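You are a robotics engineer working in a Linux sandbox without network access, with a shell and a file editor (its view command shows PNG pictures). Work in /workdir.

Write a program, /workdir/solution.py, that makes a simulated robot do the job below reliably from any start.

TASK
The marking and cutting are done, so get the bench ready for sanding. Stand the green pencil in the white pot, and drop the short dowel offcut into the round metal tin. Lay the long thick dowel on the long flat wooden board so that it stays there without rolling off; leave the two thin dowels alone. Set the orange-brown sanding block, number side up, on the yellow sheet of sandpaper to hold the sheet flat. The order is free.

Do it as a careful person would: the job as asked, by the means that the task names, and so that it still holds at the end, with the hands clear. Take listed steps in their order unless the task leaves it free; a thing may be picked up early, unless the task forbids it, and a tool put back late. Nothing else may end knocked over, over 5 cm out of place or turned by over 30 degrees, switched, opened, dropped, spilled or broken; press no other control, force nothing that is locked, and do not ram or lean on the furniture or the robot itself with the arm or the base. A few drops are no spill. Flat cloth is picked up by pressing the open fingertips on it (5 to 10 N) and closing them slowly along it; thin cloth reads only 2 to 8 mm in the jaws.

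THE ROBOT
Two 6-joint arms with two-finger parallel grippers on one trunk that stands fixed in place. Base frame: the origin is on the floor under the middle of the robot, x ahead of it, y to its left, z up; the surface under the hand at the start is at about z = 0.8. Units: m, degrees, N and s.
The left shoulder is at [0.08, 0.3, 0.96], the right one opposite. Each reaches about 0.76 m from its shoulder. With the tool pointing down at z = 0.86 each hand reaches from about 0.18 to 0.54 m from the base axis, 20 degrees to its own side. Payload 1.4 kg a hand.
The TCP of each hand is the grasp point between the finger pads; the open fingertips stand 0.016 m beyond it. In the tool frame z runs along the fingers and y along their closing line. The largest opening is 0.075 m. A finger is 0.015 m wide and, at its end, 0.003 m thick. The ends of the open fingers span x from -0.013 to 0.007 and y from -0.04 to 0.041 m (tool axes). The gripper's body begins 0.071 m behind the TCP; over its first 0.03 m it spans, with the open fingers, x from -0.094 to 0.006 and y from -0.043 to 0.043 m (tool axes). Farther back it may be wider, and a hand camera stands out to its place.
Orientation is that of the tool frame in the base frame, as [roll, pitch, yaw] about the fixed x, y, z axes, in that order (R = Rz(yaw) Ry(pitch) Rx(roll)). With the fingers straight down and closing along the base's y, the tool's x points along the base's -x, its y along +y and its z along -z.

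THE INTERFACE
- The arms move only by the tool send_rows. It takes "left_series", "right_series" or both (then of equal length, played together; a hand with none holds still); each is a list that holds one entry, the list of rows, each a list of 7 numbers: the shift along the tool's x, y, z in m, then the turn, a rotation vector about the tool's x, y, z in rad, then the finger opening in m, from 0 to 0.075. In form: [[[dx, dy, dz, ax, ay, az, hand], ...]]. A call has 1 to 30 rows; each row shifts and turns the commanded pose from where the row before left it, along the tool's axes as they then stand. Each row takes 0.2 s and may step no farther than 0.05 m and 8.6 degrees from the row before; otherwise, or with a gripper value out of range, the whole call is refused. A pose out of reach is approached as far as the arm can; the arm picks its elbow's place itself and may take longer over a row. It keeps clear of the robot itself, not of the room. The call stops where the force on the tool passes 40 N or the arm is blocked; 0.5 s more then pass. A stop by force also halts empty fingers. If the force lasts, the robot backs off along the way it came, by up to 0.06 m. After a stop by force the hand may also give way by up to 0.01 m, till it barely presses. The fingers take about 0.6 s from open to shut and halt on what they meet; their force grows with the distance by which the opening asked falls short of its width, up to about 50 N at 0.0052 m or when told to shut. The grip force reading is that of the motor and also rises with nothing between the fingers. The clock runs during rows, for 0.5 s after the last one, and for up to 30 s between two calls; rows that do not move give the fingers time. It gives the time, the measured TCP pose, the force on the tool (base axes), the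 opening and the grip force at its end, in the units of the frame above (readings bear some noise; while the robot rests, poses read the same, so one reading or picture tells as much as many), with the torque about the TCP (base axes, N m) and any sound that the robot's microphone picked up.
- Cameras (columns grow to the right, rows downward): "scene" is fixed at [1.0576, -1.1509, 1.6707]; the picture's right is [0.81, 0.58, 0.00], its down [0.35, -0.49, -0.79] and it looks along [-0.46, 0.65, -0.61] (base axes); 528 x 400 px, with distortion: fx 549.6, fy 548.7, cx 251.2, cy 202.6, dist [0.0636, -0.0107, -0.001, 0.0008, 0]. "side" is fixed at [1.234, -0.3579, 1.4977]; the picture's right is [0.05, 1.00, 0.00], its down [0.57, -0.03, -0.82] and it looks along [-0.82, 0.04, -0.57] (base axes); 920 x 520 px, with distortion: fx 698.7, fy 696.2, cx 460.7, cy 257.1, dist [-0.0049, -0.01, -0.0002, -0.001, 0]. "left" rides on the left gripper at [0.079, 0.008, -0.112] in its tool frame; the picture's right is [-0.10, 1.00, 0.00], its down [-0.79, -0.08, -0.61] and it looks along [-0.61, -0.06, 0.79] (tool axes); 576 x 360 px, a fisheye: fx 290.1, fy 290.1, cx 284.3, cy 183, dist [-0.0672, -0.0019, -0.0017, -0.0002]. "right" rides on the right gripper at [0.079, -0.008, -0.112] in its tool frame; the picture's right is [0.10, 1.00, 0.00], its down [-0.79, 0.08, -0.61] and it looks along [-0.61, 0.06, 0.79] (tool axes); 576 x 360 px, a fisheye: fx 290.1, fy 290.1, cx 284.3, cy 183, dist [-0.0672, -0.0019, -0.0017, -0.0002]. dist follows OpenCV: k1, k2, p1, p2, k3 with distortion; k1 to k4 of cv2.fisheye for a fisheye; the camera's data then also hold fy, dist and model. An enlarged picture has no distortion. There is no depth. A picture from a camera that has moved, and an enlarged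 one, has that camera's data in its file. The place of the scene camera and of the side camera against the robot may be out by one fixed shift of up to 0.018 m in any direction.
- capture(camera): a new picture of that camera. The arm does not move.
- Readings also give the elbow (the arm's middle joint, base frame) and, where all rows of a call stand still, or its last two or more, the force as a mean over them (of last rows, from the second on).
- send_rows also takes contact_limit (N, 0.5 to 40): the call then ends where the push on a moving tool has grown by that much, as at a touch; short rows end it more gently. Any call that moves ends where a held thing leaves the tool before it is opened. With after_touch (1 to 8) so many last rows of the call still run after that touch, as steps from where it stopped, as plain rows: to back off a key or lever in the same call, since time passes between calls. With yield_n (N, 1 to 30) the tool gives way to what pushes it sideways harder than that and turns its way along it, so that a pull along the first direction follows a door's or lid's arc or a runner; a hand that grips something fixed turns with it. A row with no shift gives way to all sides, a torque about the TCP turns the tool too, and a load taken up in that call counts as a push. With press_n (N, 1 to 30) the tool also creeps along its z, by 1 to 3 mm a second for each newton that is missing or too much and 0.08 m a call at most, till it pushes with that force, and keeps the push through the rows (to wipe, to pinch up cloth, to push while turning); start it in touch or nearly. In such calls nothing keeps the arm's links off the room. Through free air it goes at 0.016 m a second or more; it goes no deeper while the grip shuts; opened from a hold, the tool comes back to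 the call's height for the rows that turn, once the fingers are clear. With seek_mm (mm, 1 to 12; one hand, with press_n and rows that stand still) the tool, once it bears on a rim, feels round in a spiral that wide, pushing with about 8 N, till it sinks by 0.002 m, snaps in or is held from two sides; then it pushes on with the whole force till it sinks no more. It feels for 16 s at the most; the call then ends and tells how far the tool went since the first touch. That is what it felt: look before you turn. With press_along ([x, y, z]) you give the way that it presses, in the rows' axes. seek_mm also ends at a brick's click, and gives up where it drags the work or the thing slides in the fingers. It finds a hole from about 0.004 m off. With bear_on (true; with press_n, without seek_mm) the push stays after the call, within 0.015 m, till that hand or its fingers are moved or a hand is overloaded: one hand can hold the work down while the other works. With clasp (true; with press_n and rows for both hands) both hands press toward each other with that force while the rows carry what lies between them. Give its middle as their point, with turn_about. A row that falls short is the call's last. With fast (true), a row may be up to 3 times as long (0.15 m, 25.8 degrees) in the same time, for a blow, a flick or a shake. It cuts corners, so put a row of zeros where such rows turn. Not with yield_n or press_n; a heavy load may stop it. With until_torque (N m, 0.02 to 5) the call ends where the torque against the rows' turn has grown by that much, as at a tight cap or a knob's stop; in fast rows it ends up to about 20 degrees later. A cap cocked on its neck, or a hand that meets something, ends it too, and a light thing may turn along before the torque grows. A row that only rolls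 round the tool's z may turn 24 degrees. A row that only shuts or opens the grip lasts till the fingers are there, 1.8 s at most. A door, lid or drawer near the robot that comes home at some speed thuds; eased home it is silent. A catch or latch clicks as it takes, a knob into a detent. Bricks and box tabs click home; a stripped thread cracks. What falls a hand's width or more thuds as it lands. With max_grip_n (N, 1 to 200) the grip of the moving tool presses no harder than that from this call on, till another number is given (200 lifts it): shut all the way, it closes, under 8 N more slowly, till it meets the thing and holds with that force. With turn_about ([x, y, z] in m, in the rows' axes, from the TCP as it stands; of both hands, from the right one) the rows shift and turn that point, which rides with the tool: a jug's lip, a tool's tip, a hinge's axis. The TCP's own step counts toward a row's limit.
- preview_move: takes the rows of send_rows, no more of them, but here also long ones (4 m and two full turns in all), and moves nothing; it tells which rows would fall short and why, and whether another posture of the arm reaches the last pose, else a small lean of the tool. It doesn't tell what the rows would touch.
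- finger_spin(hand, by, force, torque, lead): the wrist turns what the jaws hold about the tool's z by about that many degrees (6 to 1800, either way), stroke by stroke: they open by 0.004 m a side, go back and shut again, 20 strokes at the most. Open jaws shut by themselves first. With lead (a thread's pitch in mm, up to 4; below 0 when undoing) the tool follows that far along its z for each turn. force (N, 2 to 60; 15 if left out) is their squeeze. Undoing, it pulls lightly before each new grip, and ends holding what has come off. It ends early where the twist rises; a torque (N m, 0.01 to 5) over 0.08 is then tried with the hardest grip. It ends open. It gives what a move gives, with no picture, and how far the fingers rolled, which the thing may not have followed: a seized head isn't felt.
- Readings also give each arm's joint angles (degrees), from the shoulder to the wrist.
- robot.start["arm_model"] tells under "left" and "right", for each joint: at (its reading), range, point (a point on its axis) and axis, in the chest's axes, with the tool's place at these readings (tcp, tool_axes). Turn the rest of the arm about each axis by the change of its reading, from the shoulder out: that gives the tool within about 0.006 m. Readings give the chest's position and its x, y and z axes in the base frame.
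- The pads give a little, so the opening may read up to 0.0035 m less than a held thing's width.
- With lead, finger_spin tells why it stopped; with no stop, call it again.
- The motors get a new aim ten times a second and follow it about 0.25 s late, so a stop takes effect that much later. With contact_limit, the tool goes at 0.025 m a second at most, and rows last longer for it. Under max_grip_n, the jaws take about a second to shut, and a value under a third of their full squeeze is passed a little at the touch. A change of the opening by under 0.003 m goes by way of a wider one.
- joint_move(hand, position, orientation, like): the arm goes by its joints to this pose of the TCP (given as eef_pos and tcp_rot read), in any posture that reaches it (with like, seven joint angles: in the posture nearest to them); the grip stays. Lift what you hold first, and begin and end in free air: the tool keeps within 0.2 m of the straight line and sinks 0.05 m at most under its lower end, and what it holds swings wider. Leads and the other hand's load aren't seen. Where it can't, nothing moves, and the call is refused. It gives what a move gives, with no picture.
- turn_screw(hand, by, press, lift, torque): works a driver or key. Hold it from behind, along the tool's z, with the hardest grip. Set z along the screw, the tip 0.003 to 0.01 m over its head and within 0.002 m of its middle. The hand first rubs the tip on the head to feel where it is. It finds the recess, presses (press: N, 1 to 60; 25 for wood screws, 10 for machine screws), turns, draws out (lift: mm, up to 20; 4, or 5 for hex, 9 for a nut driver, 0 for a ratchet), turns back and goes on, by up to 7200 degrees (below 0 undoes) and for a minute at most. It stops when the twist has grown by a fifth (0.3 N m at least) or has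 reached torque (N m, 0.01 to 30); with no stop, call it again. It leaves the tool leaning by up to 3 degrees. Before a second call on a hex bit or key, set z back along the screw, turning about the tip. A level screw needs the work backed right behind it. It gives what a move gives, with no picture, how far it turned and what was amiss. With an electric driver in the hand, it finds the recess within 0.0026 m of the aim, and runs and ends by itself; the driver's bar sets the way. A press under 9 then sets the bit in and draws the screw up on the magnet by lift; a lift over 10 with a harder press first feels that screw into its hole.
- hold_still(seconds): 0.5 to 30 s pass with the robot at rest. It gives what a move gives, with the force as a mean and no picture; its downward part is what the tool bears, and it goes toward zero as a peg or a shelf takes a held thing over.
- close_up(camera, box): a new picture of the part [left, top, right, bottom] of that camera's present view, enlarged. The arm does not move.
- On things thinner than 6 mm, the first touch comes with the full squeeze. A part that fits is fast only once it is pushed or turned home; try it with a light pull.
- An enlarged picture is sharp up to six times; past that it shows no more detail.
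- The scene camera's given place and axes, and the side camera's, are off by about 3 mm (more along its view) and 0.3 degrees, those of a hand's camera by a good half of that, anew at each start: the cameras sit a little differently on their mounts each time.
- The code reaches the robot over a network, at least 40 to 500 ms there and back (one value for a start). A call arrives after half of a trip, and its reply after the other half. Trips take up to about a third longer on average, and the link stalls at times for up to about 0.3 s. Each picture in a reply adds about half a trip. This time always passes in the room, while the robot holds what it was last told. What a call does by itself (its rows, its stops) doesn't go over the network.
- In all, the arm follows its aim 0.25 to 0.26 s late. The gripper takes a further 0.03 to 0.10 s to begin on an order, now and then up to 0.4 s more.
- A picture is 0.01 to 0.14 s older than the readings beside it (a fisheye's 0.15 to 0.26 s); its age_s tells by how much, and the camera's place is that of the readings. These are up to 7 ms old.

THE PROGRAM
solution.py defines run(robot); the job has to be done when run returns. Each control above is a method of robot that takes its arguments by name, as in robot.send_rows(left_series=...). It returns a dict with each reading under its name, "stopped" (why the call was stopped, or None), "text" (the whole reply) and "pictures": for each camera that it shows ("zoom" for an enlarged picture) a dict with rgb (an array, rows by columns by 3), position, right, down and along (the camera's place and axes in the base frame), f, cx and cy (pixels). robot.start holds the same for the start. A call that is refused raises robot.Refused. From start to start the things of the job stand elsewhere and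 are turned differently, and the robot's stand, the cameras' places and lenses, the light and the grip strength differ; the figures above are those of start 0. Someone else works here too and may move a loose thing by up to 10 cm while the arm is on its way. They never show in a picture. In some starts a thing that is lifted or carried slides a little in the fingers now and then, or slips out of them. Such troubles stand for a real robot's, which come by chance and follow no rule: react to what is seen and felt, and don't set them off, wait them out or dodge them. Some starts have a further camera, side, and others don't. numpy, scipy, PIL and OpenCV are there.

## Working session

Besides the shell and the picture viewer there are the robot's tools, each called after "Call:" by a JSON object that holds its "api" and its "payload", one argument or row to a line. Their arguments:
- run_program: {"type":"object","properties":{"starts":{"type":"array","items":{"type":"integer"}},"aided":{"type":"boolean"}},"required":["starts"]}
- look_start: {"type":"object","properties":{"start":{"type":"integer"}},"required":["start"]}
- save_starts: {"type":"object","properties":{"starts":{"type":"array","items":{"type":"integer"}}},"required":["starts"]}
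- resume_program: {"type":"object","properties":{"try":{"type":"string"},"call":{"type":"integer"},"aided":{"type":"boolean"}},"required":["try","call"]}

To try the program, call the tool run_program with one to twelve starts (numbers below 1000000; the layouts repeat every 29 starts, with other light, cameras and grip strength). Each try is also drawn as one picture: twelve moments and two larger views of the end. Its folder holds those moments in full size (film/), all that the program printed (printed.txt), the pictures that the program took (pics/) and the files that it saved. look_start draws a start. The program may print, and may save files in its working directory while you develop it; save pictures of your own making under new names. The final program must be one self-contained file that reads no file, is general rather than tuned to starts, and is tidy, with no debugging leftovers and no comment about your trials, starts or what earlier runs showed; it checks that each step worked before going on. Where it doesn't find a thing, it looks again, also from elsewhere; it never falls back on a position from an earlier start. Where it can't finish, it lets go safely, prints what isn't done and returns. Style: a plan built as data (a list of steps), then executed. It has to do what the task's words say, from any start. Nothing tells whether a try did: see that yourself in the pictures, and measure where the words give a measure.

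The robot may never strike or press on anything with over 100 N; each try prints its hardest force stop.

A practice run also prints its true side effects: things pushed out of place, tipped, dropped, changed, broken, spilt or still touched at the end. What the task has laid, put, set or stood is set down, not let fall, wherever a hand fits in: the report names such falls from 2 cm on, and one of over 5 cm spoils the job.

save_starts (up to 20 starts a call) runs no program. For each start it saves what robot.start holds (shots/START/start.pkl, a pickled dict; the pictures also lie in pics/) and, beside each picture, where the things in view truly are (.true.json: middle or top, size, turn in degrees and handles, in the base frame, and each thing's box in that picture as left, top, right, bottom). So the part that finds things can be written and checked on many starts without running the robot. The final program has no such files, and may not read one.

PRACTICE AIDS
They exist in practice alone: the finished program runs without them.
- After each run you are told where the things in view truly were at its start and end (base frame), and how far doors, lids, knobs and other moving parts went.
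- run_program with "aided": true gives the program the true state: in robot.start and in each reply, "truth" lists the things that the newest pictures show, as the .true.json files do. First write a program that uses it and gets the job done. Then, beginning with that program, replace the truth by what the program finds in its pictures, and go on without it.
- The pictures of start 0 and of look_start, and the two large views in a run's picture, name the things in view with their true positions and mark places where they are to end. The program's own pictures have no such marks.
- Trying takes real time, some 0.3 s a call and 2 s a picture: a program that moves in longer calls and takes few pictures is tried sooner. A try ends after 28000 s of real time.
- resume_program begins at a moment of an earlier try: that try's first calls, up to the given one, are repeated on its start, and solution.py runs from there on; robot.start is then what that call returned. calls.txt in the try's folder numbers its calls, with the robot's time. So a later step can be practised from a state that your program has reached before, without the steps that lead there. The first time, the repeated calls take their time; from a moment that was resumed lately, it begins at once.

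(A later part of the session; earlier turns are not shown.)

View /workdir/dev/end_a.png

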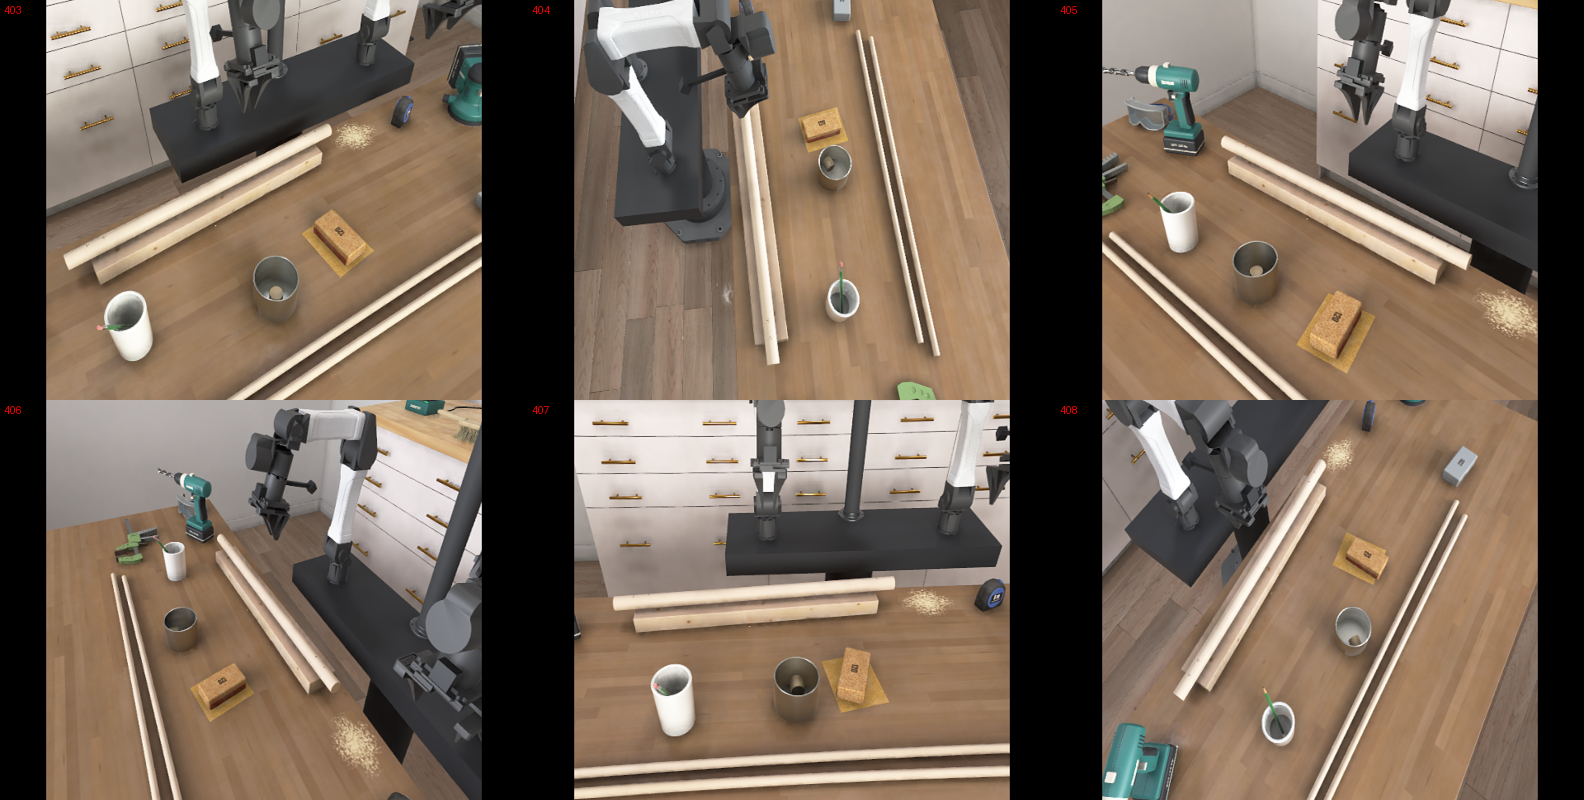

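View /workdir/dev/end_b.png

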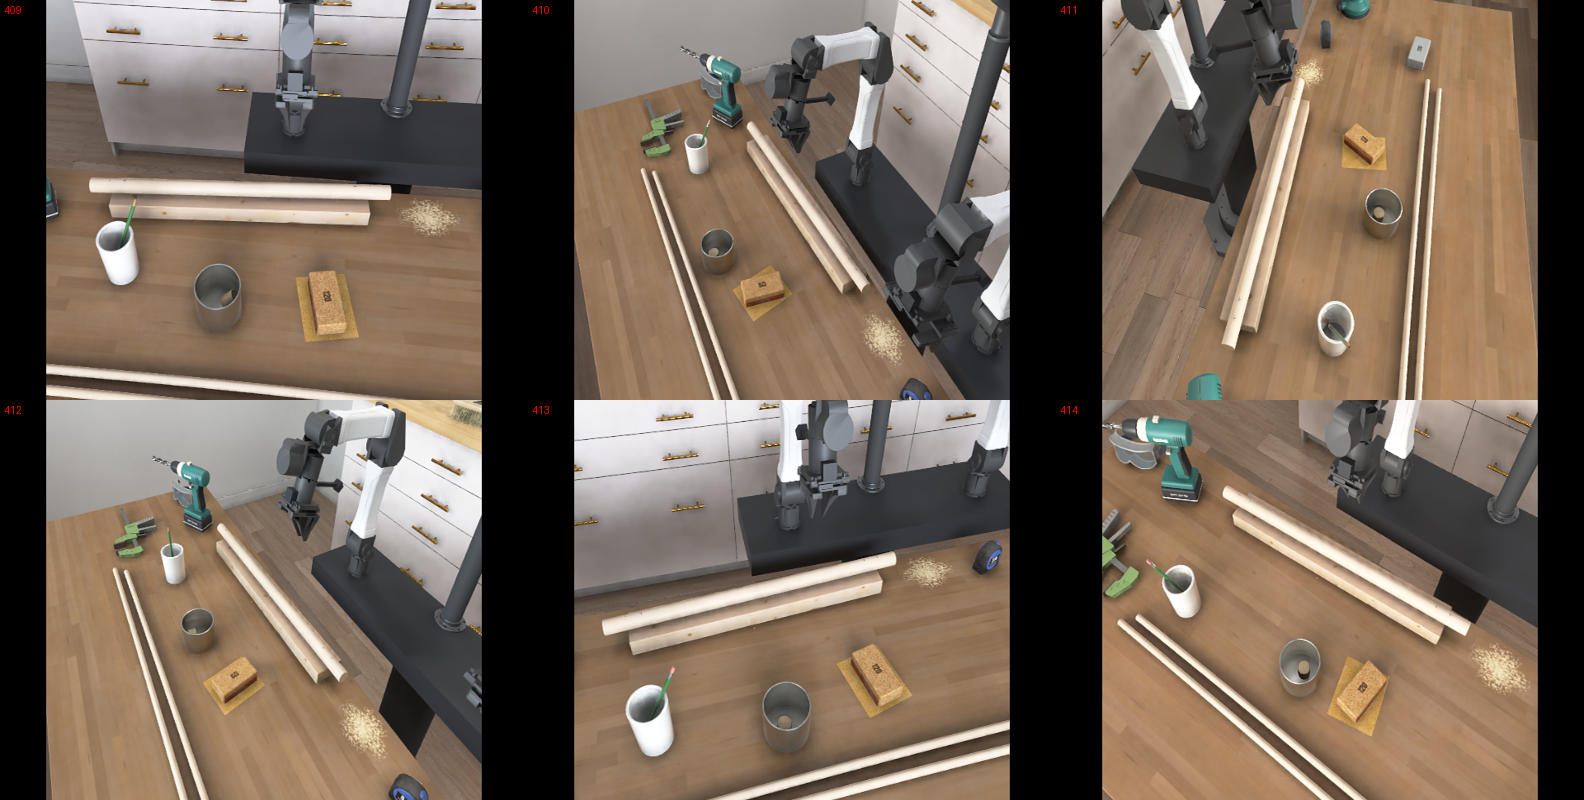

